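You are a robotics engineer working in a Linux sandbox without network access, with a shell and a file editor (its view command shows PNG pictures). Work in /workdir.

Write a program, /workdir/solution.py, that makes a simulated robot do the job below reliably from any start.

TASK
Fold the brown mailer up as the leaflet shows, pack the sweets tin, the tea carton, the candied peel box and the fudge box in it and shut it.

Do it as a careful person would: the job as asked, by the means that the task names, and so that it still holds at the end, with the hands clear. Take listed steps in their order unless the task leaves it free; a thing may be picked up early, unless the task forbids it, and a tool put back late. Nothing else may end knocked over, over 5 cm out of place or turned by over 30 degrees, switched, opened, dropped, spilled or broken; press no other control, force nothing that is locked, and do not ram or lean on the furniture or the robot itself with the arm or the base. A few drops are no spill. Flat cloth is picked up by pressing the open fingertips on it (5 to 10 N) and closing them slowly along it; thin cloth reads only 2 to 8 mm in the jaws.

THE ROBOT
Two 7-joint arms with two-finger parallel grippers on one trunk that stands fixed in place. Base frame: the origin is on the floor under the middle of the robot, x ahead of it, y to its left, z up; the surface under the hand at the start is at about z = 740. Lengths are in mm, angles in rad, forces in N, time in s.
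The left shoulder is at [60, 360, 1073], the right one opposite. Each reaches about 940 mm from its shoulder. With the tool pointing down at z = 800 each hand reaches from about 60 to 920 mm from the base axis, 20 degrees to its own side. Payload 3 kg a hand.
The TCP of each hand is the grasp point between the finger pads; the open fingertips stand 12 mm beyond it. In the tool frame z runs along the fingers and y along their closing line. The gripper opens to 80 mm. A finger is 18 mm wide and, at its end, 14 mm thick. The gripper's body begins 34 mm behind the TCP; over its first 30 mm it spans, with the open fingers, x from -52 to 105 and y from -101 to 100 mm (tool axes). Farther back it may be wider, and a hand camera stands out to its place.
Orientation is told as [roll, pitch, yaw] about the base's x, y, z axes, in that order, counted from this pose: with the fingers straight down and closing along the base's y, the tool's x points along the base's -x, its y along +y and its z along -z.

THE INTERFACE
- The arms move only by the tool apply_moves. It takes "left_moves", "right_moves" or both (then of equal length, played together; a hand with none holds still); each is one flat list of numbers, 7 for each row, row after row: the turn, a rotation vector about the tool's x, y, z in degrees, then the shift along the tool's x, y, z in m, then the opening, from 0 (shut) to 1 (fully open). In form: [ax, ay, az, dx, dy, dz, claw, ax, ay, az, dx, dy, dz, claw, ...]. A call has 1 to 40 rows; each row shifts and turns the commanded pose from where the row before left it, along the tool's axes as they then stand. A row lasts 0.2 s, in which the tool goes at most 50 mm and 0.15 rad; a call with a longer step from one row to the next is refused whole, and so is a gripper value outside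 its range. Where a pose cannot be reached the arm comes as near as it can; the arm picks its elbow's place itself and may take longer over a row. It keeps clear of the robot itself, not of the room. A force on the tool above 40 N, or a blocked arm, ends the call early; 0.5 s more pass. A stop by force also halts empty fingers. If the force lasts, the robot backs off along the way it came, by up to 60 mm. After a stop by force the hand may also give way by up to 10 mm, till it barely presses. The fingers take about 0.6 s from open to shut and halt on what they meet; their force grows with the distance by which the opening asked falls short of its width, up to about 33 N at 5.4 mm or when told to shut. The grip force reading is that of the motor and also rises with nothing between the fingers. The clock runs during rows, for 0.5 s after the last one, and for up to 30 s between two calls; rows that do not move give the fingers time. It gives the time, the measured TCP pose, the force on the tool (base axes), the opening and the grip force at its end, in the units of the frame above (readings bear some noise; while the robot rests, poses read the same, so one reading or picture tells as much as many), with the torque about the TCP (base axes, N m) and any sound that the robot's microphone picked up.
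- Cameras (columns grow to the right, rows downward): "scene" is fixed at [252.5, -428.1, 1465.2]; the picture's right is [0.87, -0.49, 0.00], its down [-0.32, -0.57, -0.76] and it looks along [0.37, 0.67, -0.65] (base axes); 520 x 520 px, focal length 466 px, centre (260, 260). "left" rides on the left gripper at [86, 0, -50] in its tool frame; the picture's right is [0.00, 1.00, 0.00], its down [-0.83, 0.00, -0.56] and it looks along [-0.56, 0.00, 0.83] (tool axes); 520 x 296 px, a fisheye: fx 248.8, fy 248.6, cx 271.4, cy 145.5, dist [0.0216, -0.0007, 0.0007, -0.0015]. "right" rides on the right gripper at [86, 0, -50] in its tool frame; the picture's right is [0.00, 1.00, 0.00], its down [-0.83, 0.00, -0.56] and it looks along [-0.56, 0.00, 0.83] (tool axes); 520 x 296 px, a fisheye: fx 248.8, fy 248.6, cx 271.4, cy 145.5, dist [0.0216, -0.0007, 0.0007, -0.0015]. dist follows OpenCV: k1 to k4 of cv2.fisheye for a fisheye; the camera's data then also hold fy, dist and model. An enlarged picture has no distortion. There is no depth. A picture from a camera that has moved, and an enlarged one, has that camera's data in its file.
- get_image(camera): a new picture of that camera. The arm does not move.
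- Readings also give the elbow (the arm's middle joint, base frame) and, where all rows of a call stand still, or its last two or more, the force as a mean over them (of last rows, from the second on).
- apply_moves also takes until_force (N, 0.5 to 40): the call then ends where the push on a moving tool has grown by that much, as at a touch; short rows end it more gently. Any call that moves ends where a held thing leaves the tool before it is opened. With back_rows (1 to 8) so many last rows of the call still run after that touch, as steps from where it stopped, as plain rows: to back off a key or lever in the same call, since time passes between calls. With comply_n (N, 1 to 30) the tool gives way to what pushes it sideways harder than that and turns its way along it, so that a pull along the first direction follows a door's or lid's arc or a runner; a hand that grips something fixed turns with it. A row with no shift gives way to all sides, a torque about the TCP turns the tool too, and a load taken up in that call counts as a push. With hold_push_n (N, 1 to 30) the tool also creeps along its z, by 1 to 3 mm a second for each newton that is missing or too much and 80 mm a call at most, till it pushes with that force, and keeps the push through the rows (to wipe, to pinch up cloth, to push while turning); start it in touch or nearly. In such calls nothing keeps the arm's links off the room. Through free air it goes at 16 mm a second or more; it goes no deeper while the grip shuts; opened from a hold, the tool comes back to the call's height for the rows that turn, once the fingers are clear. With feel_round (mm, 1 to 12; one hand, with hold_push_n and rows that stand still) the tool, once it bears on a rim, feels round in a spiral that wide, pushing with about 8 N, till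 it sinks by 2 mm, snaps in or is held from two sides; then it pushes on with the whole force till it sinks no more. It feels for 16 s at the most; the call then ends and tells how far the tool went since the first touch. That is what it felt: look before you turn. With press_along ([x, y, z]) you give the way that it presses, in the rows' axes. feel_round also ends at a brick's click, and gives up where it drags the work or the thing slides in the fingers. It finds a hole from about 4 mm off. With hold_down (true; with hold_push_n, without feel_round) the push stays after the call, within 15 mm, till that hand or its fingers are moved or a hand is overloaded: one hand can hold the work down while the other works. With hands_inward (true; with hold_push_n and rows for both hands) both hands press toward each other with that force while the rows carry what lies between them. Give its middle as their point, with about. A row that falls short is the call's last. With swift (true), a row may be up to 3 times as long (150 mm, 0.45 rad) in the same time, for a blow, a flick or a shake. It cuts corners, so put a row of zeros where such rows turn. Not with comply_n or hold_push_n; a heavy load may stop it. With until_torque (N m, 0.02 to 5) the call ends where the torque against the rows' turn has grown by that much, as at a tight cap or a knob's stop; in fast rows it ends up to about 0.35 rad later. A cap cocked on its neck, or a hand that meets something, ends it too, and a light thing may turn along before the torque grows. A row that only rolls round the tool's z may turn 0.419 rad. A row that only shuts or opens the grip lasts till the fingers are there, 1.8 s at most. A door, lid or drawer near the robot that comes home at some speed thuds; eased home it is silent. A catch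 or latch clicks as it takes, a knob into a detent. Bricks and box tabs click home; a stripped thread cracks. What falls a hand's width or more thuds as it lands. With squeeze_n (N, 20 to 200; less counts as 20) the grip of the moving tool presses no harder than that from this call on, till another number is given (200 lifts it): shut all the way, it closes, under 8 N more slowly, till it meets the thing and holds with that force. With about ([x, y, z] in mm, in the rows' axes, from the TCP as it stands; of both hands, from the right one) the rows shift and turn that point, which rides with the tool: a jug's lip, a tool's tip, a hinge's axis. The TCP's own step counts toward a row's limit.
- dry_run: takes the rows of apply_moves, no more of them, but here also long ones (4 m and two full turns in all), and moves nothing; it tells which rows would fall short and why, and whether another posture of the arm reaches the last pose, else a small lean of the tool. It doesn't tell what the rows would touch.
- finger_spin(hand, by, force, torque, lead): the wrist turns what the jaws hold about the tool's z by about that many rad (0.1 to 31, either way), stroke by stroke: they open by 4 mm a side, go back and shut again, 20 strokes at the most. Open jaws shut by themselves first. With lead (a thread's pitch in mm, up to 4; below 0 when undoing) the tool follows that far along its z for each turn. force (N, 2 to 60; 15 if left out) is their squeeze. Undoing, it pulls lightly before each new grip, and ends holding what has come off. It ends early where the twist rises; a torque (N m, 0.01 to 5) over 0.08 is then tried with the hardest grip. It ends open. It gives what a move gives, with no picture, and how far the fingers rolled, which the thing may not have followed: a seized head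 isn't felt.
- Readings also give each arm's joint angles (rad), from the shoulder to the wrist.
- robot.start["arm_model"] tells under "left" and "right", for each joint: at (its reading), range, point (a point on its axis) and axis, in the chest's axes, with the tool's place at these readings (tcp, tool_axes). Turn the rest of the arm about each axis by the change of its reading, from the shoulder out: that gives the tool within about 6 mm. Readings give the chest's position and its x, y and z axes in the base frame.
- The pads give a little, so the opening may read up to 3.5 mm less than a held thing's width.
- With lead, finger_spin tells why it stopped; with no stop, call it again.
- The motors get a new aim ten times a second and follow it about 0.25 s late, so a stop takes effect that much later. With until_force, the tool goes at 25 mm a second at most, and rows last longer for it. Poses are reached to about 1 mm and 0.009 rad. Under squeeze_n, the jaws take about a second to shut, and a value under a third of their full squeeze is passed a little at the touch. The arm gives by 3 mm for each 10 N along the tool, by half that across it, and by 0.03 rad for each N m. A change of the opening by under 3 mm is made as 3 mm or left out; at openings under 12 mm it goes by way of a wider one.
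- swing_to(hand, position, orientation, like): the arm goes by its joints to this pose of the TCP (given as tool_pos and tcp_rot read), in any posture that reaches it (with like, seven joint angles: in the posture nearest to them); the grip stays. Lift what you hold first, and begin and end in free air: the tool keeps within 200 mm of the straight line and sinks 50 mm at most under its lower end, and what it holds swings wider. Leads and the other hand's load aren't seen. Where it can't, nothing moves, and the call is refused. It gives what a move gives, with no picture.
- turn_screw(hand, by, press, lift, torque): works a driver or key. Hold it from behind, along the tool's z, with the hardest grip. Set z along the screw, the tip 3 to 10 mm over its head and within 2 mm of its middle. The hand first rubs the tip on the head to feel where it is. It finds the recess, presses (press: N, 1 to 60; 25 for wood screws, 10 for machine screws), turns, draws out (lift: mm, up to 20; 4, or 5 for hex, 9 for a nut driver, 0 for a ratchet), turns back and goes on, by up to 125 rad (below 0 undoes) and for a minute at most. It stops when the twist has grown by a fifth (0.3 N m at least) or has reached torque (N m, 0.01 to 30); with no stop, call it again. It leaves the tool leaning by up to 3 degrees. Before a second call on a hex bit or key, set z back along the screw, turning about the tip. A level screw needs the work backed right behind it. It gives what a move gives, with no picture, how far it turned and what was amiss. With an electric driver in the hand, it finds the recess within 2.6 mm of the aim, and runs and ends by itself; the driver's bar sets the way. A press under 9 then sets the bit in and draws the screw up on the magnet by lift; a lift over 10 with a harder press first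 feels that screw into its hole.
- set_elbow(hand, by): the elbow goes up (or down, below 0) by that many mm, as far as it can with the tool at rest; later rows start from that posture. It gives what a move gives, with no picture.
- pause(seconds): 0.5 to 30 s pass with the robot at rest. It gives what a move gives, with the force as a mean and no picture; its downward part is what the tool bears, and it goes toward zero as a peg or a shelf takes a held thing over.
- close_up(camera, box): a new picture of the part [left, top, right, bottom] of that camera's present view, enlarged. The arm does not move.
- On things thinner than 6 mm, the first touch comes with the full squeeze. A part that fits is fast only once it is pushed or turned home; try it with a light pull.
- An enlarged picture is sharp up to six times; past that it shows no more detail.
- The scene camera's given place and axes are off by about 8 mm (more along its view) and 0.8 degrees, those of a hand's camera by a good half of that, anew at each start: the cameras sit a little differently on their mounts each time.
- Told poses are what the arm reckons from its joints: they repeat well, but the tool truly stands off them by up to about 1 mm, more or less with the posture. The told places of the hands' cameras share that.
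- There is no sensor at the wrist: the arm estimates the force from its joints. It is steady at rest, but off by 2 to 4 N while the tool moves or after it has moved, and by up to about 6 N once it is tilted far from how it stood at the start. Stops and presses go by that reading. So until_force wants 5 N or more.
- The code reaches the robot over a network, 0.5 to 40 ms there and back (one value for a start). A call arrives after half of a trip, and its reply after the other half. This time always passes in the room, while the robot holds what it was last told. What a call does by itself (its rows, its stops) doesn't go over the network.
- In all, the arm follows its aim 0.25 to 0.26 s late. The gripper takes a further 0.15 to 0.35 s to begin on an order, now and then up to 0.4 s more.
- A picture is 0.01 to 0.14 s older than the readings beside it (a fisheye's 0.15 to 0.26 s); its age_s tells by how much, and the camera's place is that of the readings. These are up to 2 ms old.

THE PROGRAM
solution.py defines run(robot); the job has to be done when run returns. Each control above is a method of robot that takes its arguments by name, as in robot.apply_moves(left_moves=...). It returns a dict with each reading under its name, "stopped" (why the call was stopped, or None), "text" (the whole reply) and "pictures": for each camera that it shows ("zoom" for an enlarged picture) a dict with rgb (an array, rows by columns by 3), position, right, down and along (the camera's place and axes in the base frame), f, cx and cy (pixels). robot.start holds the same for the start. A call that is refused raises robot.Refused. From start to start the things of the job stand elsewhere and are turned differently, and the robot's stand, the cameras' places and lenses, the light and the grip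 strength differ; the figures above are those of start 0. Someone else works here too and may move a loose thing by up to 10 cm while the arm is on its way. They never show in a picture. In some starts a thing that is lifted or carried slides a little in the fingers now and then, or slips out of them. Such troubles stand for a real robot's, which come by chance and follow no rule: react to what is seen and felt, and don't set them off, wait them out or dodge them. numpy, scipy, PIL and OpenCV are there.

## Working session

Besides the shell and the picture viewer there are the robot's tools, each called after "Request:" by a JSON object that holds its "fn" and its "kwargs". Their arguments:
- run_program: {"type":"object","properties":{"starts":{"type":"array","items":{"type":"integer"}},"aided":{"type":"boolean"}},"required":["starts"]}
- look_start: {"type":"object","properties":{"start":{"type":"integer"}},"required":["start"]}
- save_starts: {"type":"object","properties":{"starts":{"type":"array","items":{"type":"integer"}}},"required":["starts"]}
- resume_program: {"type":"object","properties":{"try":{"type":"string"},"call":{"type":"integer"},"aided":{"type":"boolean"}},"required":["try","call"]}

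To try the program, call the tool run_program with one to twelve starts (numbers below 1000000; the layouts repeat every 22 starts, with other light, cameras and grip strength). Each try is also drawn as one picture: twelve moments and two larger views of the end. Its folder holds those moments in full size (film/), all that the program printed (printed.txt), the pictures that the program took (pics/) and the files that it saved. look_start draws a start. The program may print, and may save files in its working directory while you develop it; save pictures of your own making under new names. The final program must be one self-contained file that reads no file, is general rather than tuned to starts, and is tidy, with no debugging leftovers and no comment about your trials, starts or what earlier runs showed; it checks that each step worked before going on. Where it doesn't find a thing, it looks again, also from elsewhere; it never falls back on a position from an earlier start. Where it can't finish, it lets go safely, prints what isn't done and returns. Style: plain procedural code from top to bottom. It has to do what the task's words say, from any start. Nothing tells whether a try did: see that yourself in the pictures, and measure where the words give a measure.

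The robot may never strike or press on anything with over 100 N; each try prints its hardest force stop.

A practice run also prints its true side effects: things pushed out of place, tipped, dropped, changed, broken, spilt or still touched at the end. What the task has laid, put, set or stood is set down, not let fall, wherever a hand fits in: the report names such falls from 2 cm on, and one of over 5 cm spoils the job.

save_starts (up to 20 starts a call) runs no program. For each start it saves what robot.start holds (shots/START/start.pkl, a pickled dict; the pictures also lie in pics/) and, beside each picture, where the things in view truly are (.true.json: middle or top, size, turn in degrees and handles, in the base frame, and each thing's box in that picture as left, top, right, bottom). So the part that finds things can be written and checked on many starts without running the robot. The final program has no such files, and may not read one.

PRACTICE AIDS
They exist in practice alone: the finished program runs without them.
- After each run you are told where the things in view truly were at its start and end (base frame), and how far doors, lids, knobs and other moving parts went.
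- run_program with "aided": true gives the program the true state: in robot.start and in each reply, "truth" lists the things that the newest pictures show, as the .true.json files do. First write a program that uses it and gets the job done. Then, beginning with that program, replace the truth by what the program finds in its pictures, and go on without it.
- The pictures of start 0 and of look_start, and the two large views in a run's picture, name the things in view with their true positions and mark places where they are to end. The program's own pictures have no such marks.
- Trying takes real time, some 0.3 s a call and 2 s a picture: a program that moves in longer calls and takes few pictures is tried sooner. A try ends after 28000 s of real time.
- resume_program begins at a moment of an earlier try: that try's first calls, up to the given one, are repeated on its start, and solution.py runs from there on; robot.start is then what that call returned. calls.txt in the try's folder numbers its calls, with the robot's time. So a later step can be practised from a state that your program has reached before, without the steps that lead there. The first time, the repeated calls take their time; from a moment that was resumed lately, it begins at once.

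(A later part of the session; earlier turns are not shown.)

```bash
cd /workdir; cat src/a_head.py src/b_arms.py
```

```text
"""Folds the brown mailer as its leaflet shows, packs the four goods in it and shuts it.

Lengths are in mm and angles in degrees, but for the arms' joints (rad). The mailer's frame has its origin
on the table under the middle of its base, x toward its right side wall, y toward its lid and z up.
"""
from collections import namedtuple
from itertools import product
from types import SimpleNamespace

import cv2
import numpy as np
from scipy import ndimage
from scipy.spatial import cKDTree
from scipy.spatial.transform import Rotation

TABLE = 740.0
HANDS = ('left', 'right')
CAMERAS = ('left', 'right', 'scene')
OTHER = {'left': 'right', 'right': 'left'}
SIDE = {'left': -1, 'right': 1}
DOWN = np.diag([-1.0, 1.0, -1.0])

# Length, width and height of each of the goods, and its colour as log(red / green), log(blue / green).
GOODS = {
    'sweets tin': ((70, 46, 20), (0.12, -1.1)),
    'tea carton': ((76, 46, 20), (-0.40, -0.55)),
    'candied peel box': ((76, 44, 19), (0.42, -0.50)),
    'fudge box': ((72, 44, 20), (-0.27, 0.30)),
}
TABLE_HUE = np.array([-0.045, 0.03])
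CARD_HUE = np.array([0.16, -0.255])
# The map of the table: its ranges along the table's x and y, and the size of a cell.
MAP = (-300, 800), (-700, 900), 4

# The flat blank. Each panel has a parent, a point and the axis of its crease, and an outline.
PANELS = {
    'base': (None, (0, 0), (0, 0), [(-93, -59), (93, -59), (93, 59), (-93, 59)]),
    'front wall': ('base', (0, -59), (-1, 0), [(-90, -120.5), (90, -120.5), (90, -59), (-90, -59)]),
    'back wall': ('base', (0, 59), (1, 0), [(-90, 59), (90, 59), (90, 122), (-90, 122)]),
    'lid': ('back wall', (0, 122), (1, 0), [(-82, 122), (82, 122), (82, 237), (-82, 237)]),
    'tuck': ('lid', (0, 237), (1, 0), [(-77.5, 237), (77.5, 237), (77.5, 272), (71, 288), (55, 294),
                                       (-55, 294), (-71, 288), (-77.5, 272)]),
}
RIGHT_PANELS = {
    'front ear': ('front wall', 90, [(90, -118.5), (118, -116.5), (143.5, -103), (143.5, -65), (140, -61.5),
                                     (90, -61.5)]),
    'back ear': ('back wall', 90, [(90, 61.5), (140, 61.5), (143.5, 65), (143.5, 104), (118, 117.5), (90, 120)]),
    'outer wall': ('base', 93, [(93, -60.5), (156, -60.5), (156, 60.5), (93, 60.5)]),
    'wall top': ('outer wall', 156, [(156, -58), (163, -58), (163, 58), (156, 58)]),
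    'inner wall': ('wall top', 163, [(163, -56), (222, -53), (222, 53), (163, 56)]),
    'wing': ('lid', 82, [(82, 124), (93, 142), (102, 152), (114, 162), (135.5, 174), (135.5, 212), (82, 231)]),
}
PANELS.update({
    f'{hand} {name}': (f'{hand} {parent}' if parent in RIGHT_PANELS else parent, (side * x, 0), (0, -side),
                       [(side * u, v) for u, v in outline][::side])
    for hand, side in SIDE.items() for name, (parent, x, outline) in RIGHT_PANELS.items()})

# Where a shut finger fits into the corners of the blank's right side, with the way out; and the pairs that enclose it.
CORNERS = {'front': ((153.7, -75.7), -45), 'back': ((153.7, 75.7), 45), 'tuck': ((87.7, 252.2), 45)}
CORNER_PAIRS = [('front', 'back'), ('back', 'front'), ('front', 'tuck'), ('tuck', 'front')]
# What the opening reads with one layer of card in the fingers, and with a side wall that is rolled over.
CARD, DOUBLE_WALL = (1.2, 5.5), (7, 20)

Pose = namedtuple('Pose', 'T gap')
# A stroke may end with a pause or with a check of the opening. It may be left out once the tabs have clicked, and it
# may feel for the table, so that the later ones pass just over it.
Stroke = namedtuple('Stroke', 'paths step pause holds till_click feels', defaults=(0, None, False, False))
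# A step names its creases, each with the least, the usual and the greatest angle at which it then rests.
Step = namedtuple('Step', 'name strokes hands creases')
S = SimpleNamespace()


class Trouble(Exception):
    """A step did not go as it should."""


class Slip(Trouble):
    """What a hand held has left its fingers."""


# ---------------------------------------------------------------- geometry

def cs(angle):
    return np.cos(np.radians(angle)), np.sin(np.radians(angle))


def turn(axis, angle):
    """Rotation matrix about a unit axis."""
    c, s = cs(angle)
    x, y, z = axis
    cross = np.array([[0, -z, y], [z, 0, -x], [-y, x, 0]])
    return np.eye(3) + s * cross + (1 - c) * cross @ cross


def rx(angle):
    return turn((1, 0, 0), angle)


def ry(angle):
    return turn((0, 1, 0), angle)


def rz(angle):
    return turn((0, 0, 1), angle)


def frame(rotation, origin):
    T = np.eye(4)
    T[:3, :3], T[:3, 3] = rotation, origin
    return T


def flat(x, y, yaw):
    """A frame that lies on the table."""
    return frame(rz(yaw), (x, y, TABLE))


def heading(T):
    return np.degrees(np.arctan2(T[1, 0], T[0, 0]))


def pivot(point, rotation):
    point = np.array(point, float)
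    return frame(rotation, point - rotation @ point)


def carry(T, points):
    return np.asarray(points, float) @ T[:3, :3].T + T[:3, 3]


def seen_from(T, points):
    return (np.asarray(points, float) - T[:3, 3]) @ T[:3, :3]


def unit(vectors):
    return vectors / (np.linalg.norm(vectors, axis=-1, keepdims=True) + 1e-9)


def wrap(angle, period=360):
    return (angle + period / 2) % period - period / 2


def blend(A, B, t):
    spin = Rotation.from_matrix(A[:3, :3].T @ B[:3, :3]).as_rotvec()
    return frame(A[:3, :3] @ Rotation.from_rotvec(spin * t).as_matrix(), A[:3, 3] * (1 - t) + B[:3, 3] * t)


def steps_between(A, B, step, spin):
    angle = np.arccos(np.clip((np.trace(A[:3, :3].T @ B[:3, :3]) - 1) / 2, -1, 1))
    return max(1, int(np.ceil(max(np.linalg.norm(A[:3, 3] - B[:3, 3]) / step, angle / spin) - 1e-3)))


def slab(outline, half):
    """A flat piece: points along its outline with their tangents, and the half planes of its hull."""
    corners = np.array(outline, float)
    points, tangents = [], []
    for a, b in zip(corners, np.roll(corners, -1, 0)):
        n = max(1, int(np.linalg.norm(b - a) / 5))
        points += [[*(a + (b - a) * (i + 0.5) / n), half] for i in range(n)]
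        tangents += [[*unit(b - a), 0]] * n
    hull = cv2.convexHull(corners.astype(np.float32))[:, 0].astype(float)
    normals = unit(np.roll(hull, -1, 0) - hull)[:, ::-1] * (1, -1)
    return SimpleNamespace(points=np.array(points), tangents=np.array(tangents), half=half, corners=corners,
                           normals=normals, limits=(normals * hull).sum(1))


SLABS = {name: slab(panel[3], 1.5) for name, panel in PANELS.items()}
SLABS.update({name: slab(np.array([(-1, -1), (1, -1), (1, 1), (-1, 1)]) * size[:2] / 2, size[2] / 2)
              for name, (size, _) in GOODS.items()})


def tilt(state):
    """While the back crease is only a little bent, the lid stays on the table and the base tips up instead."""
    angle = state.get('back wall', 0)
    return pivot((0, 59, 1.5), rx(-angle * (angle < 25)))


def pieces(state):
    """The frames of a thing's flat pieces. A state holds its name, its place and its creases' angles."""
    root = frame(rz(state['yaw']), (state['x'], state['y'], TABLE + state.get('z', 0)))
    if state['name'] in GOODS:
        return {state['name']: root}
    frames = {}
    for name, (parent, point, axis, _) in PANELS.items():
        frames[name] = frames[parent] if parent else root @ tilt(state)
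        if state.get(name):
            frames[name] = frames[name] @ pivot((*point, 1.5), turn((*axis, 0), state[name]))
    return frames


def place(state=None):
    """The frame under a thing; the mailer's if none is named."""
    state = state or S.mailer
    return flat(state['x'], state['y'], state['yaw'])


def surface(state, spacing=14):
    """Points spread over a thing's flat pieces."""
    clouds = []
    for name, T in pieces(state).items():
        piece = SLABS[name]
        low, high = piece.corners.min(0), piece.corners.max(0)
        inner = np.mgrid[low[0]:high[0]:spacing, low[1]:high[1]:spacing].reshape(2, -1).T
        inner = inner[(inner @ piece.normals.T < piece.limits).all(1)]
        clouds.append(carry(T, np.vstack([piece.points[::2], np.c_[inner, np.full(len(inner), piece.half)]])))
    return np.vstack(clouds)


def tips(x, y, z, yaw=0, tx=0, ty=0, gap=0):
    """A hand's pose by the middle between its fingertips, in the mailer's frame.

    At yaw 0 its camera is toward the front and the fingers close along x; tx leans it to the front, ty to the right.
    """
    R = rx(tx) @ ry(ty) @ rz(yaw + 90) @ DOWN
    return Pose(frame(R, np.array([x, y, z]) - 12 * R[:, 2]), gap)


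def moved(T, pose):
    return Pose(T @ pose.T, pose.gap)


def shifted(pose, x=0, y=0, z=0):
    return moved(frame(np.eye(3), (x, y, z)), pose)


def backed(pose, distance):
    return Pose(pose.T @ frame(np.eye(3), (0, 0, -distance)), pose.gap)


def opened(pose, gap):
    return Pose(pose.T, gap)


def within(T):
    """Turns poses that are given in the frame T into poses in the mailer's frame."""
    return np.linalg.inv(place()) @ T


def dense(path, step=30, spin=0.12):
    poses = path[:1]
    for a, b in zip(path, path[1:]):
        poses += between(a, b, steps_between(a.T, b.T, step, spin))
    return poses


def between(a, b, count):
    return [Pose(blend(a.T, b.T, t), a.gap + (b.gap - a.gap) * t) for t in np.arange(1, count + 1) / count]


# ---------------------------------------------------------------- the arms

def load_arms(start):
    S.arms = {}
    for hand in HANDS:
        arm = SimpleNamespace(**{key: np.array(value, float) for key, value in start['arm_model'][hand].items()})
        arm.axis = unit(arm.axis)
        arm.cross = np.cross(np.eye(3), arm.axis[:, None])
        arm.tool_axes = Rotation.from_matrix(arm.tool_axes.T).as_matrix()
        arm.point, arm.tcp = arm.point + start['chest position'], arm.tcp + start['chest position']
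        S.arms[hand] = arm


def forward(hand, joints):
    """For rows of joint angles: the tool's axes and place, and each joint's point and axis."""
    arm = S.arms[hand]
    angles = (joints - arm.at)[..., None, None]
    turns = np.eye(3) + np.sin(angles) * arm.cross + (1 - np.cos(angles)) * (arm.cross @ arm.cross)
    R, t = np.tile(np.eye(3), (len(joints), 1, 1)), np.zeros((len(joints), 3))
    points, axes = np.zeros((2, len(joints), 7, 3))
    for i in range(7):
        points[:, i], axes[:, i] = R @ arm.point[i] + t, R @ arm.axis[i]
        R = R @ turns[:, i]
        t = points[:, i] - R @ arm.point[i]
    tcp = R @ arm.tcp + t
    slope = np.concatenate([np.cross(axes, tcp[:, None] - points) / 1000, axes], 2)
    return SimpleNamespace(R=R @ arm.tool_axes, tcp=tcp, points=points, axes=axes, slope=slope)


def follow(hand, joints, T, rounds=3):
    """Takes postures to a nearby pose by the least change. Gives them with their shape and what error is left."""
    for _ in range(rounds):
        shape = forward(hand, joints)
        error = np.c_[(T[:3, 3] - shape.tcp) / 1000, 0.5 * np.cross(shape.R, T[:3, :3], axis=-2).sum(2)]
        normal = shape.slope.transpose(0, 2, 1) @ shape.slope + 1e-4 * np.eye(6)
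        joints = joints + np.clip((shape.slope @ np.linalg.solve(normal, error[..., None]))[..., 0], -0.5, 0.5)
    return joints, shape, np.linalg.norm(error, axis=1)


def postures(hand, T):
    """The arm's elbow-up postures for one pose."""
    arm = S.arms[hand]
    bearing = np.arctan2(*(T[:2, 3] - arm.point[0, :2])[::-1])
    roll = wrap(SIDE[hand] * (bearing - np.arctan2(-T[1, 0], -T[0, 0])) + np.pi / 4, 2 * np.pi) - np.pi / 4
    joints = np.tile([SIDE[hand] * bearing, 0.5, 0, 2.1, 0, 0.8, roll], (2, 1))
    shape = forward(hand, joints)
    for pose in dense([Pose(frame(shape.R[0], shape.tcp[0]), 0), Pose(T, 0)], 50, 0.15):
        joints = follow(hand, joints, pose.T, 2)[0]
    low, high = arm.range.T
    found, way, going = [], np.outer((1, -1), np.eye(7)[0]), np.ones(2, bool)
    for _ in range(28):
        joints, shape, error = follow(hand, joints, T)
        going &= shape.points[:, 3, 2] > 1100
        turned = wrap(joints - (low + high) / 2, 2 * np.pi) + (low + high) / 2
        found += list(turned[going & (error < 3e-3) & (np.minimum(turned - low, high - turned) > 0.03).all(1)])
        idle = np.linalg.svd(shape.slope)[0][..., -1]
        way = idle * np.sign((idle * way).sum(1, keepdims=True))
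        joints = joints + 0.25 * way
    return np.array(found).reshape(-1, 7)


def hand_balls(R, tcp, gap):
    """Balls that cover a hand: their middles and radii."""
    balls = [(0, k * (gap / 2 + out), up, radius) for k in (-1, 1) for out, up, radius in ((7, 10, 10), (13, 32, 14))]
    balls += [(0, y, up, radius) for y in (-76, -38, 0, 38, 76) for up, radius in ((73, 28), (100, 31))]
    balls += [(89, 0, 78, 24), (58, 0, 110, 22), (-41, 0, 76, 20), (-36, 36, 146, 30), (-36, -36, 146, 30)]
    balls = np.array(balls + [(0, 0, up, 48) for up in (160, 205, 255)])
    local = balls[:, :3] * (1, 1, -1) + (0, 0, 12)
    return local @ np.swapaxes(R, -1, -2) + tcp[..., None, :], balls[:, 3]


def arm_balls(hand, shape):
    """Balls that cover an arm from the middle of its upper arm to its wrist."""
    shoulder, elbow, wrist = (shape.points[:, i] for i in (1, 3, 5))
    along, bracket = unit(elbow - wrist), SIDE[hand] * shape.axes[:, 5]
    balls = [((shoulder + 2 * elbow) / 3, 70), (elbow + 45 * shape.axes[:, 3], 68), (elbow - 45 * shape.axes[:, 3], 68)]
    balls += [(wrist + up * along + out * bracket, radius) for up, out, radius in (
        (300, 0, 62), (220, 0, 60), (150, 65, 42), (80, 82, 38), (0, 70, 52), (0, 0, 54))]
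    return np.stack([ball[0] for ball in balls], 1), np.array([ball[1] for ball in balls], float)


def whole_arm(hand, shape, gap):
    parts = arm_balls(hand, shape), hand_balls(shape.R, shape.tcp, gap)
    return np.concatenate([part[0] for part in parts], 1), np.concatenate([part[1] for part in parts])


def joints_now(hand):
    return np.array([S.reply[f'{hand}_joint angles']])


def arm_now(hand):
    middles, radii = whole_arm(hand, forward(hand, joints_now(hand)), S.gap[hand])
    return middles[0], radii


def on_map(distance, points):
    """A map's values under the given points."""
    cells = (seen_from(S.table, points)[..., :2] - (MAP[0][0], MAP[1][0])) / MAP[2] + 0.5
    return distance[tuple(np.moveaxis(np.clip(cells, 0, np.array(distance.shape) - 1).astype(int), -1, 0))]


def room_gap(points, layers=None):
    """How far points are from the wall and from what stands on the table."""
    gap = np.full(points.shape[:-1], 300.0)
    for height, distance in (layer for name, layer in S.layers.items() if not layers or name in layers):
        gap = np.minimum(gap, np.hypot(on_map(distance, points), np.maximum(0, points[..., 2] - TABLE - height)))
    return gap


def crowding(hand, mailer=None, company=True):
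    """A function that tells for rows of balls how far they cut into the margin that all else should be given."""
    card = cKDTree(np.vstack([surface(state) for state in [mailer or S.mailer] + S.doubts]))
    others, other_radii = arm_now(OTHER[hand])

    def depth(middles, radii):
        gaps = [room_gap(middles), room_gap(middles, ['wall']) - radii / 3, card.query(middles)[0],
                middles[..., 2] - TABLE + 10]
        if company:
            gaps.append((np.linalg.norm(middles[..., None, :] - others, axis=-1) - other_radii).min(-1) - 18)
        return np.maximum(0, 28 + radii - np.min(gaps, 0)).max(-1)
    return depth


def strain(hand, joints, path, depth):
    """For each starting posture, the worst that a path in the base frame asks of the arm. Under 1 is easy."""
    low, high = S.arms[hand].range.T
    worst = np.zeros(len(joints))
    for pose in path:
        before = joints
        joints, shape, error = follow(hand, joints, pose.T)
        elbow = shape.points[:, 3]
        inward = np.minimum(170 + SIDE[hand] * elbow[:, 1], 330 - np.hypot(elbow[:, 0], elbow[:, 1]))
        costs = (40 * (np.maximum(0, 0.3 - np.minimum(joints - low, high - joints)) ** 2).sum(1),
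                 10 * np.maximum(0, np.abs(joints - before).max(1) - 0.2), 400 * np.maximum(0, error - 0.003),
                 10 * np.maximum(0, 0.75 - joints[:, 3]) ** 2,
                 (np.maximum(0, inward) / 70) ** 2, (np.maximum(0, 1130 - elbow[:, 2]) / 80) ** 2,
                 (np.maximum(0, -SIDE[hand] * elbow[:, 1] - 430) / 90) ** 2,
                 (depth(*arm_balls(hand, shape)) / 15) ** 2)
        worst = np.maximum(worst, sum(costs))
    return worst


def ranked_postures(hand, path, mailer=None, company=True):
    """The postures in which the arm can begin a path, each with its strain, the easiest first."""
    poses = dense([moved(place(mailer), pose) for pose in path])
    joints = postures(hand, poses[0].T)
    if not len(joints):
        return []
    costs = strain(hand, joints, poses, crowding(hand, mailer, company))
    return sorted(zip(costs, joints), key=lambda option: option[0])


def ease(hand, path, mailer=None, company=True):
    options = ranked_postures(hand, path, mailer, company)
    return options[0][0] if options else np.inf


def measured(hand):
    R = Rotation.from_euler('xyz', S.reply[f'{hand}_tcp_rot']).as_matrix() @ DOWN
    return frame(R, S.reply[f'{hand}_tool_pos'])


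def here(hand):
    """The pose that the hand was last told, in the mailer's frame."""
    return Pose(within(S.aim[hand]), S.gap[hand])


def wait(seconds):
    S.reply = S.robot.pause(seconds=seconds)


def row(a, b):
    change = np.linalg.inv(a.T) @ b.T
    spin = Rotation.from_matrix(change[:3, :3]).as_rotvec(degrees=True)
    return [float(v) for v in (*spin, *change[:3, 3] / 1000, np.clip(b.gap / 80, 0, 1))]


def move(paths, step=40, spin=0.14, touch=None):
    """Takes hands along their paths together, step mm a row. With touch (N), tells whether one met something."""
    poses = {hand: [Pose(S.aim[hand], S.gap[hand])] for hand in paths}
    for i in range(max(map(len, paths.values()))):
        goals = {hand: moved(place(), path[min(i, len(path) - 1)]) for hand, path in paths.items()}
        count = max(steps_between(poses[hand][-1].T, goals[hand].T, step, spin) for hand in paths)
        for hand in paths:
            poses[hand] += between(poses[hand][-1], goals[hand], count)
    S.working = hand
    for first in range(0, len(poses[hand]) - 1, 40):
        part = {hand: poses[hand][first:first + 41] for hand in paths}
        rows = {f'{hand}_moves': sum(map(row, part[hand], part[hand][1:]), []) for hand in paths}
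        S.reply = S.robot.apply_moves(**rows, **({'until_force': touch} if touch else {}))
        S.clicks += str(S.reply.get('heard')).count('click')
        for hand in paths:
            S.aim[hand], S.gap[hand] = part[hand][-1]
        if S.reply['stopped']:
            return halt(part)
        for hand in paths:
            short = np.linalg.norm(measured(hand)[:3, 3] - S.aim[hand][:3, 3])
            if short > 6 + 0.7 * np.linalg.norm(S.reply[f'{hand}_force']):
                S.aim[hand] = measured(hand)
                raise Trouble(f'the {hand} hand fell short by {short:.0f} mm')
    return False


def halt(poses):
    """Takes note of where a call was stopped. A touch that was asked for is no trouble."""
    why = S.reply['stopped']
    touched = 'as was asked' in why
    for hand in HANDS:
        S.aim[hand] = measured(hand)
        if hand in poses:
            nearest = min(dense(poses[hand], 0.5), key=lambda p: np.linalg.norm((p.T - S.aim[hand])[:3, 3]))
            S.gap[hand] = nearest.gap
            if touched:
                S.aim[hand] = nearest.T
    if touched:
        return True
    raise (Slip if 'left the tool' in why else Trouble)(why.split(';')[0])


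def grip(hand, gap=0):
    """Opens or shuts the fingers in place. Gives the opening that they reach."""
    move({hand: [opened(here(hand), gap)] * 2})
    return S.reply[f'{hand}_opening']


def climb(hand, joints, T, heights):
    """The postures that an arm takes as its tool goes straight up, and how far it can go."""
    steps = [joints]
    low, high = S.arms[hand].range.T
    for height in heights[1:]:
        joints, _, error = follow(hand, joints, frame(np.eye(3), (0, 0, height)) @ T)
        if error[0] > 0.004 or (np.minimum(joints - low, high - joints) < 0.05).any():
            break
        steps.append(joints)
    return np.vstack(steps)


def detours(hand, start, end):
    """Postures by which an arm can go round something: part of the way there, raised and turned at the shoulder."""
    low, high = S.arms[hand].range.T
    vias = [start + part * (end - start) + (turned, -raised, 0, 0, 0, 0, 0)
            for part, turned, raised in product((0.3, 0.65, 1), (-0.35, 0, 0.35), (0.15, 0.35))]
    return [via for via in vias if (np.minimum(via - low, high - via) > 0.1).all()]


def routes(hand, goal, T, gap, depth):
    """Ways from here to a posture: up, across by the joints and down. Each with its cost, heights and postures."""
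    heights = np.arange(0, 281, 40)
    ends = climb(hand, joints_now(hand), S.aim[hand], heights), climb(hand, goal[None], T, heights)
    near = [depth(*whole_arm(hand, forward(hand, end), width)) for end, width in zip(ends, (S.gap[hand], gap))]

    def rated(i, j, *via):
        stops = [ends[0][i], *via, ends[1][j]]
        across = np.vstack([np.linspace(a, b, 4 + int(np.abs(a - b).max() / 0.08)) for a, b in zip(stops, stops[1:])])
        worst = depth(*whole_arm(hand, forward(hand, across), S.gap[hand]))
        lifts = max(near[0][:i + 1].max(), near[1][:j + 1].max()) - max(near[0][0], near[1][0])
        excess = max(0, lifts, (worst - np.linspace(near[0].min(), near[1].min(), len(across))).max())
        length = 0.02 * (i + j) + 0.04 * np.abs(np.diff(stops, axis=0)).sum() + len(via) / 2
        return (excess / 8) ** 2 + worst.mean() / 8 + length, heights[i], heights[j], stops[1:]

    pairs = list(product(range(0, len(ends[0]), 2), range(0, len(ends[1]), 2)))
    found = [rated(i, j) for i, j in pairs]
    cost, i, j = min((route[0], *pair) for route, pair in zip(found, pairs))
    return found + [rated(i, j, via) for via in detours(hand, ends[0][i], ends[1][j]) if cost > 1.5]


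def swing(hand, joints, T=None):
    """Takes an arm by its joints to a posture, with the tool exactly at T if that is given."""
    if T is None:
        shape = forward(hand, joints[None])
        T = frame(shape.R[0], shape.tcp[0])
    S.reply = S.robot.swing_to(hand=hand, position=T[:3, 3].tolist(), like=joints.tolist(),
                               orientation=Rotation.from_matrix(T[:3, :3] @ DOWN).as_euler('xyz').tolist())
    S.aim[hand] = T
    if S.reply['stopped']:
        halt({})


def stage(hand, path, company=True, limit=12):
    """Brings a hand to the beginning of a path, in the posture that suits the whole of it."""
    T, depth, refused = place() @ path[0].T, crowding(hand), []
    goals = [goal for goal in ranked_postures(hand, path, None, company)[:6] if goal[0] < limit]
    for _ in range(4):
        options = [(cost + route[0], *route[1:]) for cost, joints in goals
                   for route in routes(hand, joints, T, path[0].gap, depth)
                   if not any(np.allclose(route[-1][0], posture) for posture in refused)]
        cost, rise, drop, stops = min(options, key=lambda option: option[0], default=(np.inf, 0, 0, []))
        if cost > limit + 8:
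            break
        if rise:
            move({hand: [shifted(here(hand), z=rise)]}, 48)
        try:
            for joints in stops[:-1]:
                swing(hand, joints)
            swing(hand, stops[-1], frame(np.eye(3), (0, 0, drop)) @ T)
        except S.robot.Refused:
            refused += stops
            continue
        if drop or S.gap[hand] != path[0].gap:
            move({hand: [opened(here(hand), path[0].gap), path[0]]}, 48)
        return
    raise Trouble(f'the {hand} hand has no clear way to its next place')
```

```bash
cd /workdir; cat src/c_see.py src/d_room.py src/g_look.py
```

```text
# ---------------------------------------------------------------- pictures

def make_view(camera, picture):
    """A picture with its colours split into hue, set right for the camera's cast, and brightness."""
    log = np.log(picture['rgb'].astype(np.float32) + 8)
    hue = cv2.GaussianBlur(log[..., (0, 2)] - log[..., 1:2], (0, 0), 0.6)
    light = log.mean(2)
    if camera not in S.cast:
        S.cast[camera] = np.median(hue[(np.abs(hue).max(2) < 0.22) & (light > 4.1)], 0) - TABLE_HUE / 4
    usable = cv2.erode((light > 2.7).astype(np.float32), np.ones((3, 3)))
    if camera in HANDS:
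        for u, v, reach in ((picture['cx'] + k * (18 + 1.2 * S.gap[camera]), 243, 40) for k in (-1, 1)):
            cv2.circle(usable, (int(u), v), reach, 0, -1)
        usable[245:] = 0
    view = SimpleNamespace(camera=camera, picture=picture, hue=(hue - S.cast[camera]).astype(np.float32),
                           light=light, usable=usable, likeness={},
                           axes=np.array([picture[k] for k in ('right', 'down', 'along')]).T)
    for hand in set(HANDS) - {camera}:
        middles, radii = arm_now(hand)
        ahead = seen_from(eye(view), middles)
        sizes = 1.15 * picture['f'] * radii / np.maximum(ahead[:, 2], radii)
        for pixel, size, depth in zip(project(view, middles), sizes, ahead[:, 2]):
            if depth > 60:
                cv2.circle(usable, (int(pixel[0]), int(pixel[1])), int(size), 0, -1)
    return view


def take(camera, points=None):
    """A new view; the scene camera's is enlarged to the given points."""
    if points is None:
        return make_view(camera, S.robot.get_image(camera=camera)['pictures'][camera])
    pixels = project(S.scene, points)
    size = S.scene.light.shape[::-1]
    half = min(np.ptp(pixels, axis=0).max() / 2 + 15, min(size) / 2)
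    middle = np.clip((pixels.min(0) + pixels.max(0)) / 2, half, np.array(size) - half)
    box = [int(v) for v in (*(middle - half), *(middle + half))]
    return make_view(camera, S.robot.close_up(camera=camera, box=box)['pictures']['zoom'])


def likeness(view, name):
    """How much each pixel has the colour of the card or of one of the goods, from 0 to 1."""
    if name not in view.likeness:
        line = (GOODS[name][1] if name in GOODS else CARD_HUE) - TABLE_HUE
        size = np.linalg.norm(line)
        along = (view.hue - TABLE_HUE) @ line / size ** 2
        across = np.abs((view.hue - TABLE_HUE) @ (line[1], -line[0])) / size ** 2
        if name in GOODS:
            like = np.clip(along / 0.6, 0, 1) * np.clip(3 - 8 * across / (np.abs(along) + 0.2), 0, 1)
        else:
            like = np.clip(np.minimum(along, 6 - 2.5 * along), 0, 1) * np.clip(3 - 6 * across, 0, 1)
        view.likeness[name] = like.astype(np.float32)
    return view.likeness[name]


def eye(view, mounts=None):
    """The camera's frame, with the error of its mount taken out."""
    error = (mounts or S.mounts)[view.camera]
    T = frame(view.axes, view.picture['position'])
    return T @ frame(rx(error[3]) @ ry(error[4]) @ rz(error[5]), error[:3])


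def project(view, points, mounts=None):
    picture = view.picture
    p = seen_from(eye(view, mounts), points)
    radius = np.hypot(p[..., 0], p[..., 1]) + 1e-9
    angle = np.arctan2(radius, p[..., 2])
    if picture.get('model') == 'fisheye':
        bent = np.minimum(angle, 1.5)
        bent = bent * (1 + sum(k * bent ** (2 * i + 2) for i, k in enumerate(picture['dist'])))
    else:
        bent = np.tan(np.minimum(angle, 1.5))
    focal = np.array([picture['f'], picture.get('fy', picture['f'])])
    return p[..., :2] * (bent / radius)[..., None] * focal + (picture['cx'] - 0.5, picture['cy'] - 0.5)


def sample(image, pixels):
    return cv2.remap(image, np.atleast_3d(pixels).reshape(len(pixels), -1, 2).astype(np.float32), None,
                     cv2.INTER_LINEAR)


def first_hit(frames, origin, rays):
    """For each ray, how far it goes till it meets one of the pieces."""
    nearest = np.full(len(rays), 9999.0)
    for name, T in frames.items():
        piece = SLABS[name]
        start, ways = seen_from(T, origin), rays @ T[:3, :3]
        far = (piece.half - start[2]) / np.where(np.abs(ways[:, 2]) < 1e-6, 1e-6, ways[:, 2])
        inside = ((start[:2] + far[:, None] * ways[:, :2]) @ piece.normals.T < piece.limits + 0.5).all(1)
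        nearest = np.where(inside & (far > 0), np.minimum(nearest, far), nearest)
    return nearest


def rim(view, state):
    """The edges of a thing as a view would show them: points, outward ways, and which lie against the room."""
    frames = pieces(state)
    origin = eye(view)[:3, 3]
    names, local, points, ways = [], [], [], []
    for name, T in frames.items():
        piece = SLABS[name]
        start = seen_from(T, origin)
        way = unit(np.cross(piece.tangents, piece.points - start))
        way *= np.sign(np.cross(piece.tangents, (0, 0, 1))[:, None] @ way[..., None] + 1e-9)[:, 0]
        edge = piece.points + np.sign(way) * (0, 0, piece.half)
        names += [name] * len(edge)
        local.append(edge)
        points.append(carry(T, edge))
        ways.append(way @ T[:3, :3].T)
    names, local, points, ways = np.array(names), np.vstack(local), np.vstack(points), np.vstack(ways)
    depth = np.linalg.norm(points - origin, axis=1)
    pixels = project(view, points)
    across = project(view, points + ways) - pixels
    scale = np.linalg.norm(across, axis=1)
    ahead, beside, beyond = (first_hit(frames, origin, unit(points + out * ways - origin)) for out in (0, 2, 4))
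    free = beyond > 9000
    shown = (ahead > depth - 6) & (free | (2 * beside - beyond > depth + 12)) & (scale > 0.05)
    shown &= sample(view.usable, pixels)[:, 0] > 0.9
    return SimpleNamespace(names=names[shown], local=local[shown], pixels=pixels[shown], scale=scale[shown],
                           across=unit(across[shown]), free=free[shown])


def measure(view, state, reach):
    """Where the picture has a thing's edges, searched within reach of where the state puts them.

    Against the room an edge is told by the colour, and against the thing itself by the brightness.
    """
    edges = rim(view, state)
    if not len(edges.pixels):
        return None
    span = np.maximum(reach * edges.scale, 2)[:, None]
    offsets = np.arange(-int(span.max()) - 4, int(span.max()) + 5)
    along = edges.pixels[:, None] + offsets[:, None] * edges.across[:, None]
    like = sample(likeness(view, state['name']), along)
    fade, shade = (ndimage.correlate1d(profile, np.array([1, 1, 1, 0, -1, -1, -1]) / 3, mode='nearest')
                   for profile in (like, sample(view.light, along)))
    drop = np.where(edges.free[:, None], fade, np.minimum(2.5 * np.abs(shade), 0.6) * (np.abs(fade) < 0.4) * like)
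    drop *= ndimage.minimum_filter1d(sample(view.usable, along), 7) > 0.9
    best = np.argmax(drop * np.exp(-0.5 * (offsets / span) ** 2) * (np.abs(offsets) <= span), 1)
    for _ in range(3):
        best = np.clip(best, 1, len(offsets) - 2)
        a, b, c = around = np.array([drop[np.arange(len(best)), best + k] for k in (-1, 0, 1)])
        peak, best = best, best + around.argmax(0) - 1
    shift = offsets[peak] + np.clip(0.5 * (a - c) / np.minimum(a - 2 * b + c, -1e-3), -0.5, 0.5)
    return SimpleNamespace(**vars(edges), view=view, found=edges.pixels + shift[:, None] * edges.across,
                           weight=np.where(b > 0.2, b, 0), near=np.exp(-0.5 * (shift / span[:, 0]) ** 2))


def support(views, state, reach=2.5):
    """How far the pictures bear a state out: edges that are found count for it, missing ones against it."""
    marks = [mark for mark in (measure(view, state, reach) for view in views) if mark]
    return sum((np.minimum(1, 2 * mark.weight) * mark.near - np.where(mark.free, 0.5, 0.3)).sum() for mark in marks)


def misfit(marks, state, mounts):
    """How many pixels each measured edge lies off the model."""
    frames = pieces(state)
    errors = []
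    for mark in marks:
        points = np.zeros_like(mark.local)
        for name, T in frames.items():
            points[mark.names == name] = carry(T, mark.local[mark.names == name])
        errors.append(((project(mark.view, points, mounts) - mark.found) * mark.across).sum(1))
    return np.concatenate(errors)


def fit(views, state, spread, reaches=(12, 6, 3, 2), cameras=()):
    """Fits a thing's outline to the pictures. Spread names what is free, and how uncertain it is.

    The mounts of the given cameras are fitted along with it. Gives the new state, and the share of the
    edges in view that the pictures bear out.
    """
    keys = list(spread)
    sigma = np.concatenate([list(spread.values())] + [[6] * 3 + [0.6] * 3 if camera == 'scene' else
                                                      [3.5] * 3 + [0.4] * 3 for camera in cameras])

    def unpack(x):
        values = x * sigma
        mounts = dict(zip(cameras, values[len(keys):].reshape(-1, 6)))
        return {**state, **{key: state.get(key, 0) + v for key, v in zip(keys, values)}}, {**S.mounts, **mounts}

    x = np.concatenate([np.zeros(len(keys))] + [S.mounts[camera] for camera in cameras]) / sigma
    for reach in reaches:
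        now, S.mounts = unpack(x)
        marks = [mark for mark in (measure(view, now, reach) for view in views) if mark]
        if not marks:
            return state, 0
        weight, scale = (np.concatenate([getattr(mark, key) for mark in marks]) for key in ('weight', 'scale'))
        error = misfit(marks, *unpack(x))
        slope = np.array([misfit(marks, *unpack(x + 0.01 * e)) - error for e in np.eye(len(x))]).T / 0.01
        for _ in range(4):
            trust = weight / (1 + (error / np.maximum(0.7, reach * scale / 3)) ** 2) / 9
            change = -np.linalg.solve(slope.T * trust @ slope + np.eye(len(x)), slope.T @ (trust * error) + x)
            x, error = x + change, error + slope @ change
    now, S.mounts = unpack(x)
    good = (weight > 0) & (np.abs(error) < np.maximum(1.2, 1.5 * scale))
    return now, good.sum() / max(len(good), 20 if state['name'] in GOODS else 150)


def table_grid(T, x_range, y_range, cell, z=0):
    """Points over a part of the table, as rows along the frame's x and columns along its y."""
    x, y = np.meshgrid(np.arange(*x_range, cell), np.arange(*y_range, cell), indexing='ij')
    return carry(T, np.dstack([x, y, np.full(x.shape, z)]))


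def from_above(views, images, points):
    """The mean of the views' images at the given points, and how many views show each point."""
    total = count = 0
    for view, image in zip(views, images):
        pixels = project(view, points)
        shown = sample(view.usable, pixels) > 0.9
        total, count = total + shown * sample(image.astype(np.float32), pixels), count + shown
    return total / np.maximum(count, 1), count


def footprint(state, T, x_range, y_range, cell):
    """A mask of what a thing covers, on the grid of table_grid."""
    mask = np.zeros((len(np.arange(*x_range, cell)), len(np.arange(*y_range, cell))), np.uint8)
    for name, piece in pieces(state).items():
        corners = SLABS[name].corners
        corners = seen_from(T, carry(piece, np.c_[corners, np.zeros(len(corners))]))[:, :2]
        cv2.fillPoly(mask, [np.int32(16 * (corners - (x_range[0], y_range[0]))[:, ::-1] / cell)], 1, shift=4)
    return mask


def search(views, name, T, grid, allowed=1):
    """The places on a grid where a thing's outline matches its colour, the best first: state and match, 1 at best."""
    half, ring, height, period = (72, 16, 16, 180) if name in GOODS else (330, 30, 3, 360)
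    cell, points = grid[2], table_grid(T, *grid, height)
    like, count = from_above(views, [likeness(view, name) ** 2 for view in views], points)
    like = np.pad((2 * like - 1) * (count > 0), half // cell).astype(np.float32)
    matches = []
    for yaw in range(0, period, 4):
        mask = footprint(dict(name=name, x=0, y=0, yaw=yaw), flat(0, 0, 0), (-half, half + 1), (-half, half + 1), cell)
        template = 2.0 * mask - cv2.dilate(mask, np.ones((2 * ring // cell + 1,) * 2))
        matches.append(cv2.matchTemplate(like, np.float32(template / np.abs(template).sum()), cv2.TM_CCORR))
    match, yaws, found = np.max(matches, 0) * allowed, wrap(heading(T) + 4 * np.argmax(matches, 0)), []
    for _ in range(3):
        best = np.unravel_index(match.argmax(), match.shape)
        found.append((dict(name=name, x=points[best][0], y=points[best][1], yaw=yaws[best]), match[best]))
        match[np.linalg.norm(points - points[best], axis=2) < 50] = 0
    return found


# ---------------------------------------------------------------- the room

def find_table(views):
    """The table's frame: its origin on the front edge, where the floor's colour ends, and x across that edge."""
    cell, x_range, y_range = 5, (-100, 1000), (-900, 900)
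    points = table_grid(flat(0, 0, 0), x_range, y_range, cell)
    bare = cv2.dilate(footprint(S.mailer, flat(0, 0, 0), x_range, y_range, cell), np.ones((9, 9))) == 0
    slopes = np.zeros((2, *bare.shape))
    for view in views:
        floor, shown = from_above([view], [np.minimum(1, 2 * likeness(view, 'mailer'))], points)
        slopes += np.gradient(cv2.GaussianBlur(floor, (0, 0), 1)) * ndimage.binary_erosion(bare & (shown > 0), None, 3)
    best = -np.inf
    for yaw in np.arange(-75, 75, 0.5):
        way = np.array(cs(yaw))
        bins = np.maximum(0, points[..., :2] @ way / 3).astype(int)
        drop = ndimage.gaussian_filter1d(np.bincount(bins.ravel(), -np.tensordot(way, slopes, 1).ravel()), 2)
        drop = drop[40:int(way @ (S.mailer['x'], S.mailer['y']) / 3)]
        if len(drop) and drop.max() > best:
            best, table = drop.max(), flat(*way * (3 * (np.argmax(drop) + 40.5)), yaw)
    return table


def distances(mask):
    return ndimage.distance_transform_edt(~mask) * MAP[2] if mask.any() else np.full(mask.shape, 999.0)


def find_wall(views):
    """How far along the table its end meets the wall, which shows as a straight step to a lighter and warmer grey."""
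    points, steps = table_grid(S.table, (20, 450), *MAP[1:]), []
    for view in views:
        pixels = project(view, points)
        shade = sample(view.light + 2 * (view.hue[..., 0] - view.hue[..., 1]), pixels)
        shade[sample(view.usable, pixels) < 0.9] = np.nan
        steps.append(shade[:, 4:] - shade[:, :-4])
    along = np.arange(*MAP[1], MAP[2])[2:-2]
    step = np.ma.median(np.ma.masked_invalid(np.vstack(steps)), 0).filled(0)
    return along[np.argmax(step * (along > seen_from(S.table, place()[:3, 3])[1] + 200))]


def off_table(views):
    """A map of how far the hue is from that of the table round the blank; NaN where no view shows it."""
    points = table_grid(S.table, *MAP)
    near = distances(footprint(S.mailer, S.table, *MAP) > 0)
    ring = (near > 15) & (near < 90) & (seen_from(S.table, points)[..., 0] > 20)
    maps = []
    for view in views:
        pixels = project(view, points)
        hue, shown = sample(view.hue, pixels), sample(view.usable, pixels) > 0.9
        table = hue[ring & shown & (np.abs(hue).max(2) < 0.15)]
        if len(table) > 100:
            maps.append(np.ma.array(hue - np.median(table, 0), mask=np.dstack([~shown] * 2)))
    return np.abs(np.ma.median(np.ma.array(maps), 0).filled(np.nan)).max(2)


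def map_room(views):
    """Maps the wall at the table's end, and the tall and the low things on the table. Finds the goods."""
    u, v = np.moveaxis(seen_from(S.table, table_grid(S.table, *MAP))[..., :2], -1, 0)
    tint, beyond = off_table(views), v >= find_wall(views)
    top = (u > 15) & (distances(beyond) > 15) & (distances(footprint(S.mailer, S.table, *MAP) > 0) > 10)
    pale = ndimage.binary_opening(top & ~(tint < 0.055) & ~(tint > 0.17), np.ones((6, 6)))
    taken = ndimage.binary_opening(top & ~(tint < 0.065), np.ones((2, 2)))
    tall = taken & (distances(pale) < 50)
    S.layers = dict(wall=(2000, distances(beyond)), tall=(350, distances(tall)))
    S.free = np.uint8((u > 0) & ~beyond & ~tall)
    S.goods = {}
    for name in GOODS:
        find_goods(views, name)
    blobs = ndimage.label(taken & ~tall & (S.layers['goods'][1] > 16))[0]
    S.layers['low'] = (55, distances((blobs > 0) & (np.bincount(blobs.ravel())[blobs] > 160)))


def map_uncovered(views):
    """Adds the coloured things to the map that lay under the blank or that it has drawn along."""
    points = table_grid(S.table, *MAP)
    tint, shown = from_above(views, [(np.abs(view.hue).max(2) > 0.6) for view in views], points)
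    near = distances(footprint(S.mailer, S.table, *MAP) > 0) < 120
    taken = ndimage.binary_opening((tint > 0.9) & near & (S.free > 0) & (S.layers['goods'][1] > 40), np.ones((3, 3)))
    S.layers['low'] = (55, np.minimum(S.layers['low'][1], distances(taken)))


def find_goods(views, name, radius=None, least=0.6):
    """Searches for one of the goods, if need be only round its last place. Tells whether the pictures show it."""
    allowed = S.free > footprint(S.mailer, S.table, *MAP)
    if radius:
        allowed = allowed * (np.linalg.norm(table_grid(S.table, *MAP) - place(S.goods[name])[:3, 3], axis=2) < radius)
    fits = [fit(views, {**state, 'yaw': state['yaw'] + turned}, dict(x=10, y=10, yaw=10), (14, 10, 6, 3, 2))
            for state, match in search(views, name, S.table, MAP, allowed) if match > 0.42 for turned in (0, 90)]
    found = [state for state, share in fits if share > least]
    if found:
        S.goods[name] = max(found, key=lambda state: support(views, state))
    map_goods()
    return bool(found)


def map_goods():
    covered = sum((footprint(state, S.table, *MAP) for state in S.goods.values()), np.zeros_like(S.free))
    S.layers['goods'] = (22, distances(covered > 0))


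def look_from(hand, pose):
    """Takes a hand to a pose, or as near to it as suits its arm. Tells whether it got there."""
    way = unit((seen_from(place(), S.arms[hand].point[0]) - pose.T[:3, 3]) * (1, 1, 0))
    best, chosen, depth = 7, None, crowding(hand)
    for i, (pull, rise) in enumerate(((0, 0), (0, 50), (60, 0), (-60, 30), (120, 30), (-120, 60), (180, 60))):
        path = [shifted(pose, *way * pull + (0, 0, rise))]
        T = place() @ path[0].T
        cost = i / 2 + (depth(*hand_balls(T[:3, :3], T[:3, 3], pose.gap)) / 15) ** 2
        cost += ease(hand, path) + brushing(spot(S.mailer), path) if cost < best else 0
        if cost < best:
            best, chosen = cost, path
    try:
        if chosen:
            stage(hand, chosen)
    except Trouble:
        return False
    return bool(chosen)


def look_with_both(poses):
    """Takes pictures from a pose for each hand. A hand that finds no way to its pose tries again after the other."""
    for hand in [hand for hand, pose in poses.items() if not look_from(hand, pose)]:
        look_from(hand, poses[hand])
    wait(0.5)
    return [take(hand) for hand in HANDS]


def look_round():
    """Looks at the mailer and the table round it from high in front and from the sides."""
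    middle = carry(place(), (0, 55, 0))
    ahead = within(flat(*middle[:2], np.degrees(np.arctan2(middle[1], middle[0])) * 0.8 - 96))
    views = []
    for where in (lambda side: tips(side * 170, -170, 340, 0, -19, gap=80),
                  lambda side: tips(side * 190, -30, 230, side * 90, gap=80)):
        order = sorted(HANDS, key=lambda hand: np.linalg.norm(S.aim[hand][:2, 3] - middle[:2]))
        views += look_with_both({hand: moved(ahead, where(SIDE[hand])) for hand in order})
    return views + [take('scene', surface(S.mailer))]


def survey():
    """Finds the blank and maps the table. The blank's known outline also shows how the cameras sit."""
    views = [make_view(camera, picture) for camera, picture in S.robot.start['pictures'].items()]
    S.scene = next(view for view in views if view.camera == 'scene')
    for _ in range(3):
        S.mailer = search(views, 'mailer', flat(0, 0, 0), ((100, 1050), (-750, 750), 6))[0][0]
        S.mailer = fit(views, S.mailer, dict(x=30, y=30, yaw=10), (30, 20, 12, 6, 3), CAMERAS)[0]
        views += look_round()
        S.mailer, share = fit(views, S.mailer, dict(x=10, y=10, yaw=3), (8, 5, 3, 2, 2), CAMERAS)
        if share > 0.55:
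            S.table = find_table(views)
            map_room(views)
            return views
        views, S.mounts = views[-5:], {camera: np.zeros(6) for camera in CAMERAS}
    raise Trouble('the blank is not to be seen')


# ---------------------------------------------------------------- looking at the mailer

def lookout(hand):
    """A pose beside the mailer from which the hand's camera sees all of it."""
    side, yaw = SIDE[hand], S.mailer['yaw']
    if S.mailer.get('back wall', 0) < 30:
        middle, height, lean = 40, 220, 6
    else:
        middle, height, lean = (-50, 230, 26) if S.mailer.get(f'{hand} outer wall', 0) > 60 else (-40, 260, 12)
    x, y, _ = carry(place(), (0, middle, 0))
    askew = wrap(yaw + 90 - 0.4 * np.degrees(np.arctan2(y, x)))
    view = flat(x, y, yaw - askew + np.clip(askew, -25, 25))
    return moved(within(view), tips(side * 220, 0, height, side * 90, 0, side * lean, 80))


def look_at_mailer():
    """Draws the hands aside, the one that is farther in last, and takes pictures."""
    order = sorted(HANDS, key=lambda hand: SIDE[hand] * here(hand).T[0, 3], reverse=True)
    return look_with_both({hand: lookout(hand) for hand in order}) + [take('scene', surface(S.mailer))]


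def scan(views, state, crease, most):
    """The state with one crease at the angle that the pictures bear out best."""
    angles = np.append(np.arange(most, -48 if 'ear' in crease else -1, -3), state.get(crease, 0))
    scores = [support(views, {**state, crease: angle}, 4) for angle in angles]
    return {**state, crease: angles[np.argmax(scores + 5 * np.exp(-((angles - angles[-1]) / 15) ** 2))]}


def refine(views, state, creases):
    """Fits the mailer's place, the given creases with the ears that hang on them, and then all that is raised."""
    state = fit(views, state, dict(x=15, y=15, yaw=5), (16, 9, 5))[0]
    for name, (parent, *_) in PANELS.items():
        if name in creases and name not in held_square(state):
            state = scan(views, state, name, creases[name][2])
        elif parent in creases and 'ear' in name and state[parent] > 30:
            state = scan(views, state, name, 30)
    raised = {name: 5 for name, (parent, *_) in PANELS.items() if (state.get(name) or state.get(parent, 0) > 30)
              and not name.endswith(('wall top', 'inner wall')) and name not in held_square(state)}
    return fit(views, state, dict(x=5, y=5, yaw=2, **raised), (7, 4, 2.5, 2))


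def locate(views, guesses, creases=()):
    """Finds the mailer in the pictures, near one of the guesses or else where it has been pushed to."""
    def best(fits):
        return max(fits, key=lambda found: support(views, found[0]))

    found = best(refine(views, guess, creases) for guess in guesses)
    if found[1] < 0.5:
        shifts = product(guesses[:2], range(-100, 101, 50), range(-100, 101, 50), (-16, 0, 16))
        rough = best(fit(views, put(guess, spot(guess) + shift), dict(x=25, y=25, yaw=9), (30, 16, 8))
                     for guess, *shift in shifts)[0]
        found = best([found, refine(views, rough, creases)])
    S.mailer = found[0]
    return found[1]


def confirm():
    """Makes sure that the mailer has not been moved while the arm was on its way. Never twice in a row does it object."""
    known, objected, S.objected = S.mailer, S.objected, False
    wait(0.5)
    locate([take(hand) for hand in HANDS], [known])
    found, S.mailer = S.mailer, known
    if not objected and np.linalg.norm((spot(found) - spot(known)) / (10, 10, 5)) > 1:
        S.objected = True
        raise Trouble('the mailer has been moved')


def inspect(guesses, creases=()):
    """Finds anew where the mailer and the goods lie, and how the creases stand. Gives the views."""
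    S.mailer, *S.doubts = guesses
    views, S.doubts = look_at_mailer(), []
    if locate(views, guesses, creases) < 0.35:
        views += look_round()
        if locate(views, guesses, creases) < 0.25:
            raise Trouble('the mailer is not to be made out')
    if S.mailer.get('back wall', 0) < 60:
        for name in S.goods:
            find_goods(views, name, 110)
        map_uncovered(views)
    return views
```

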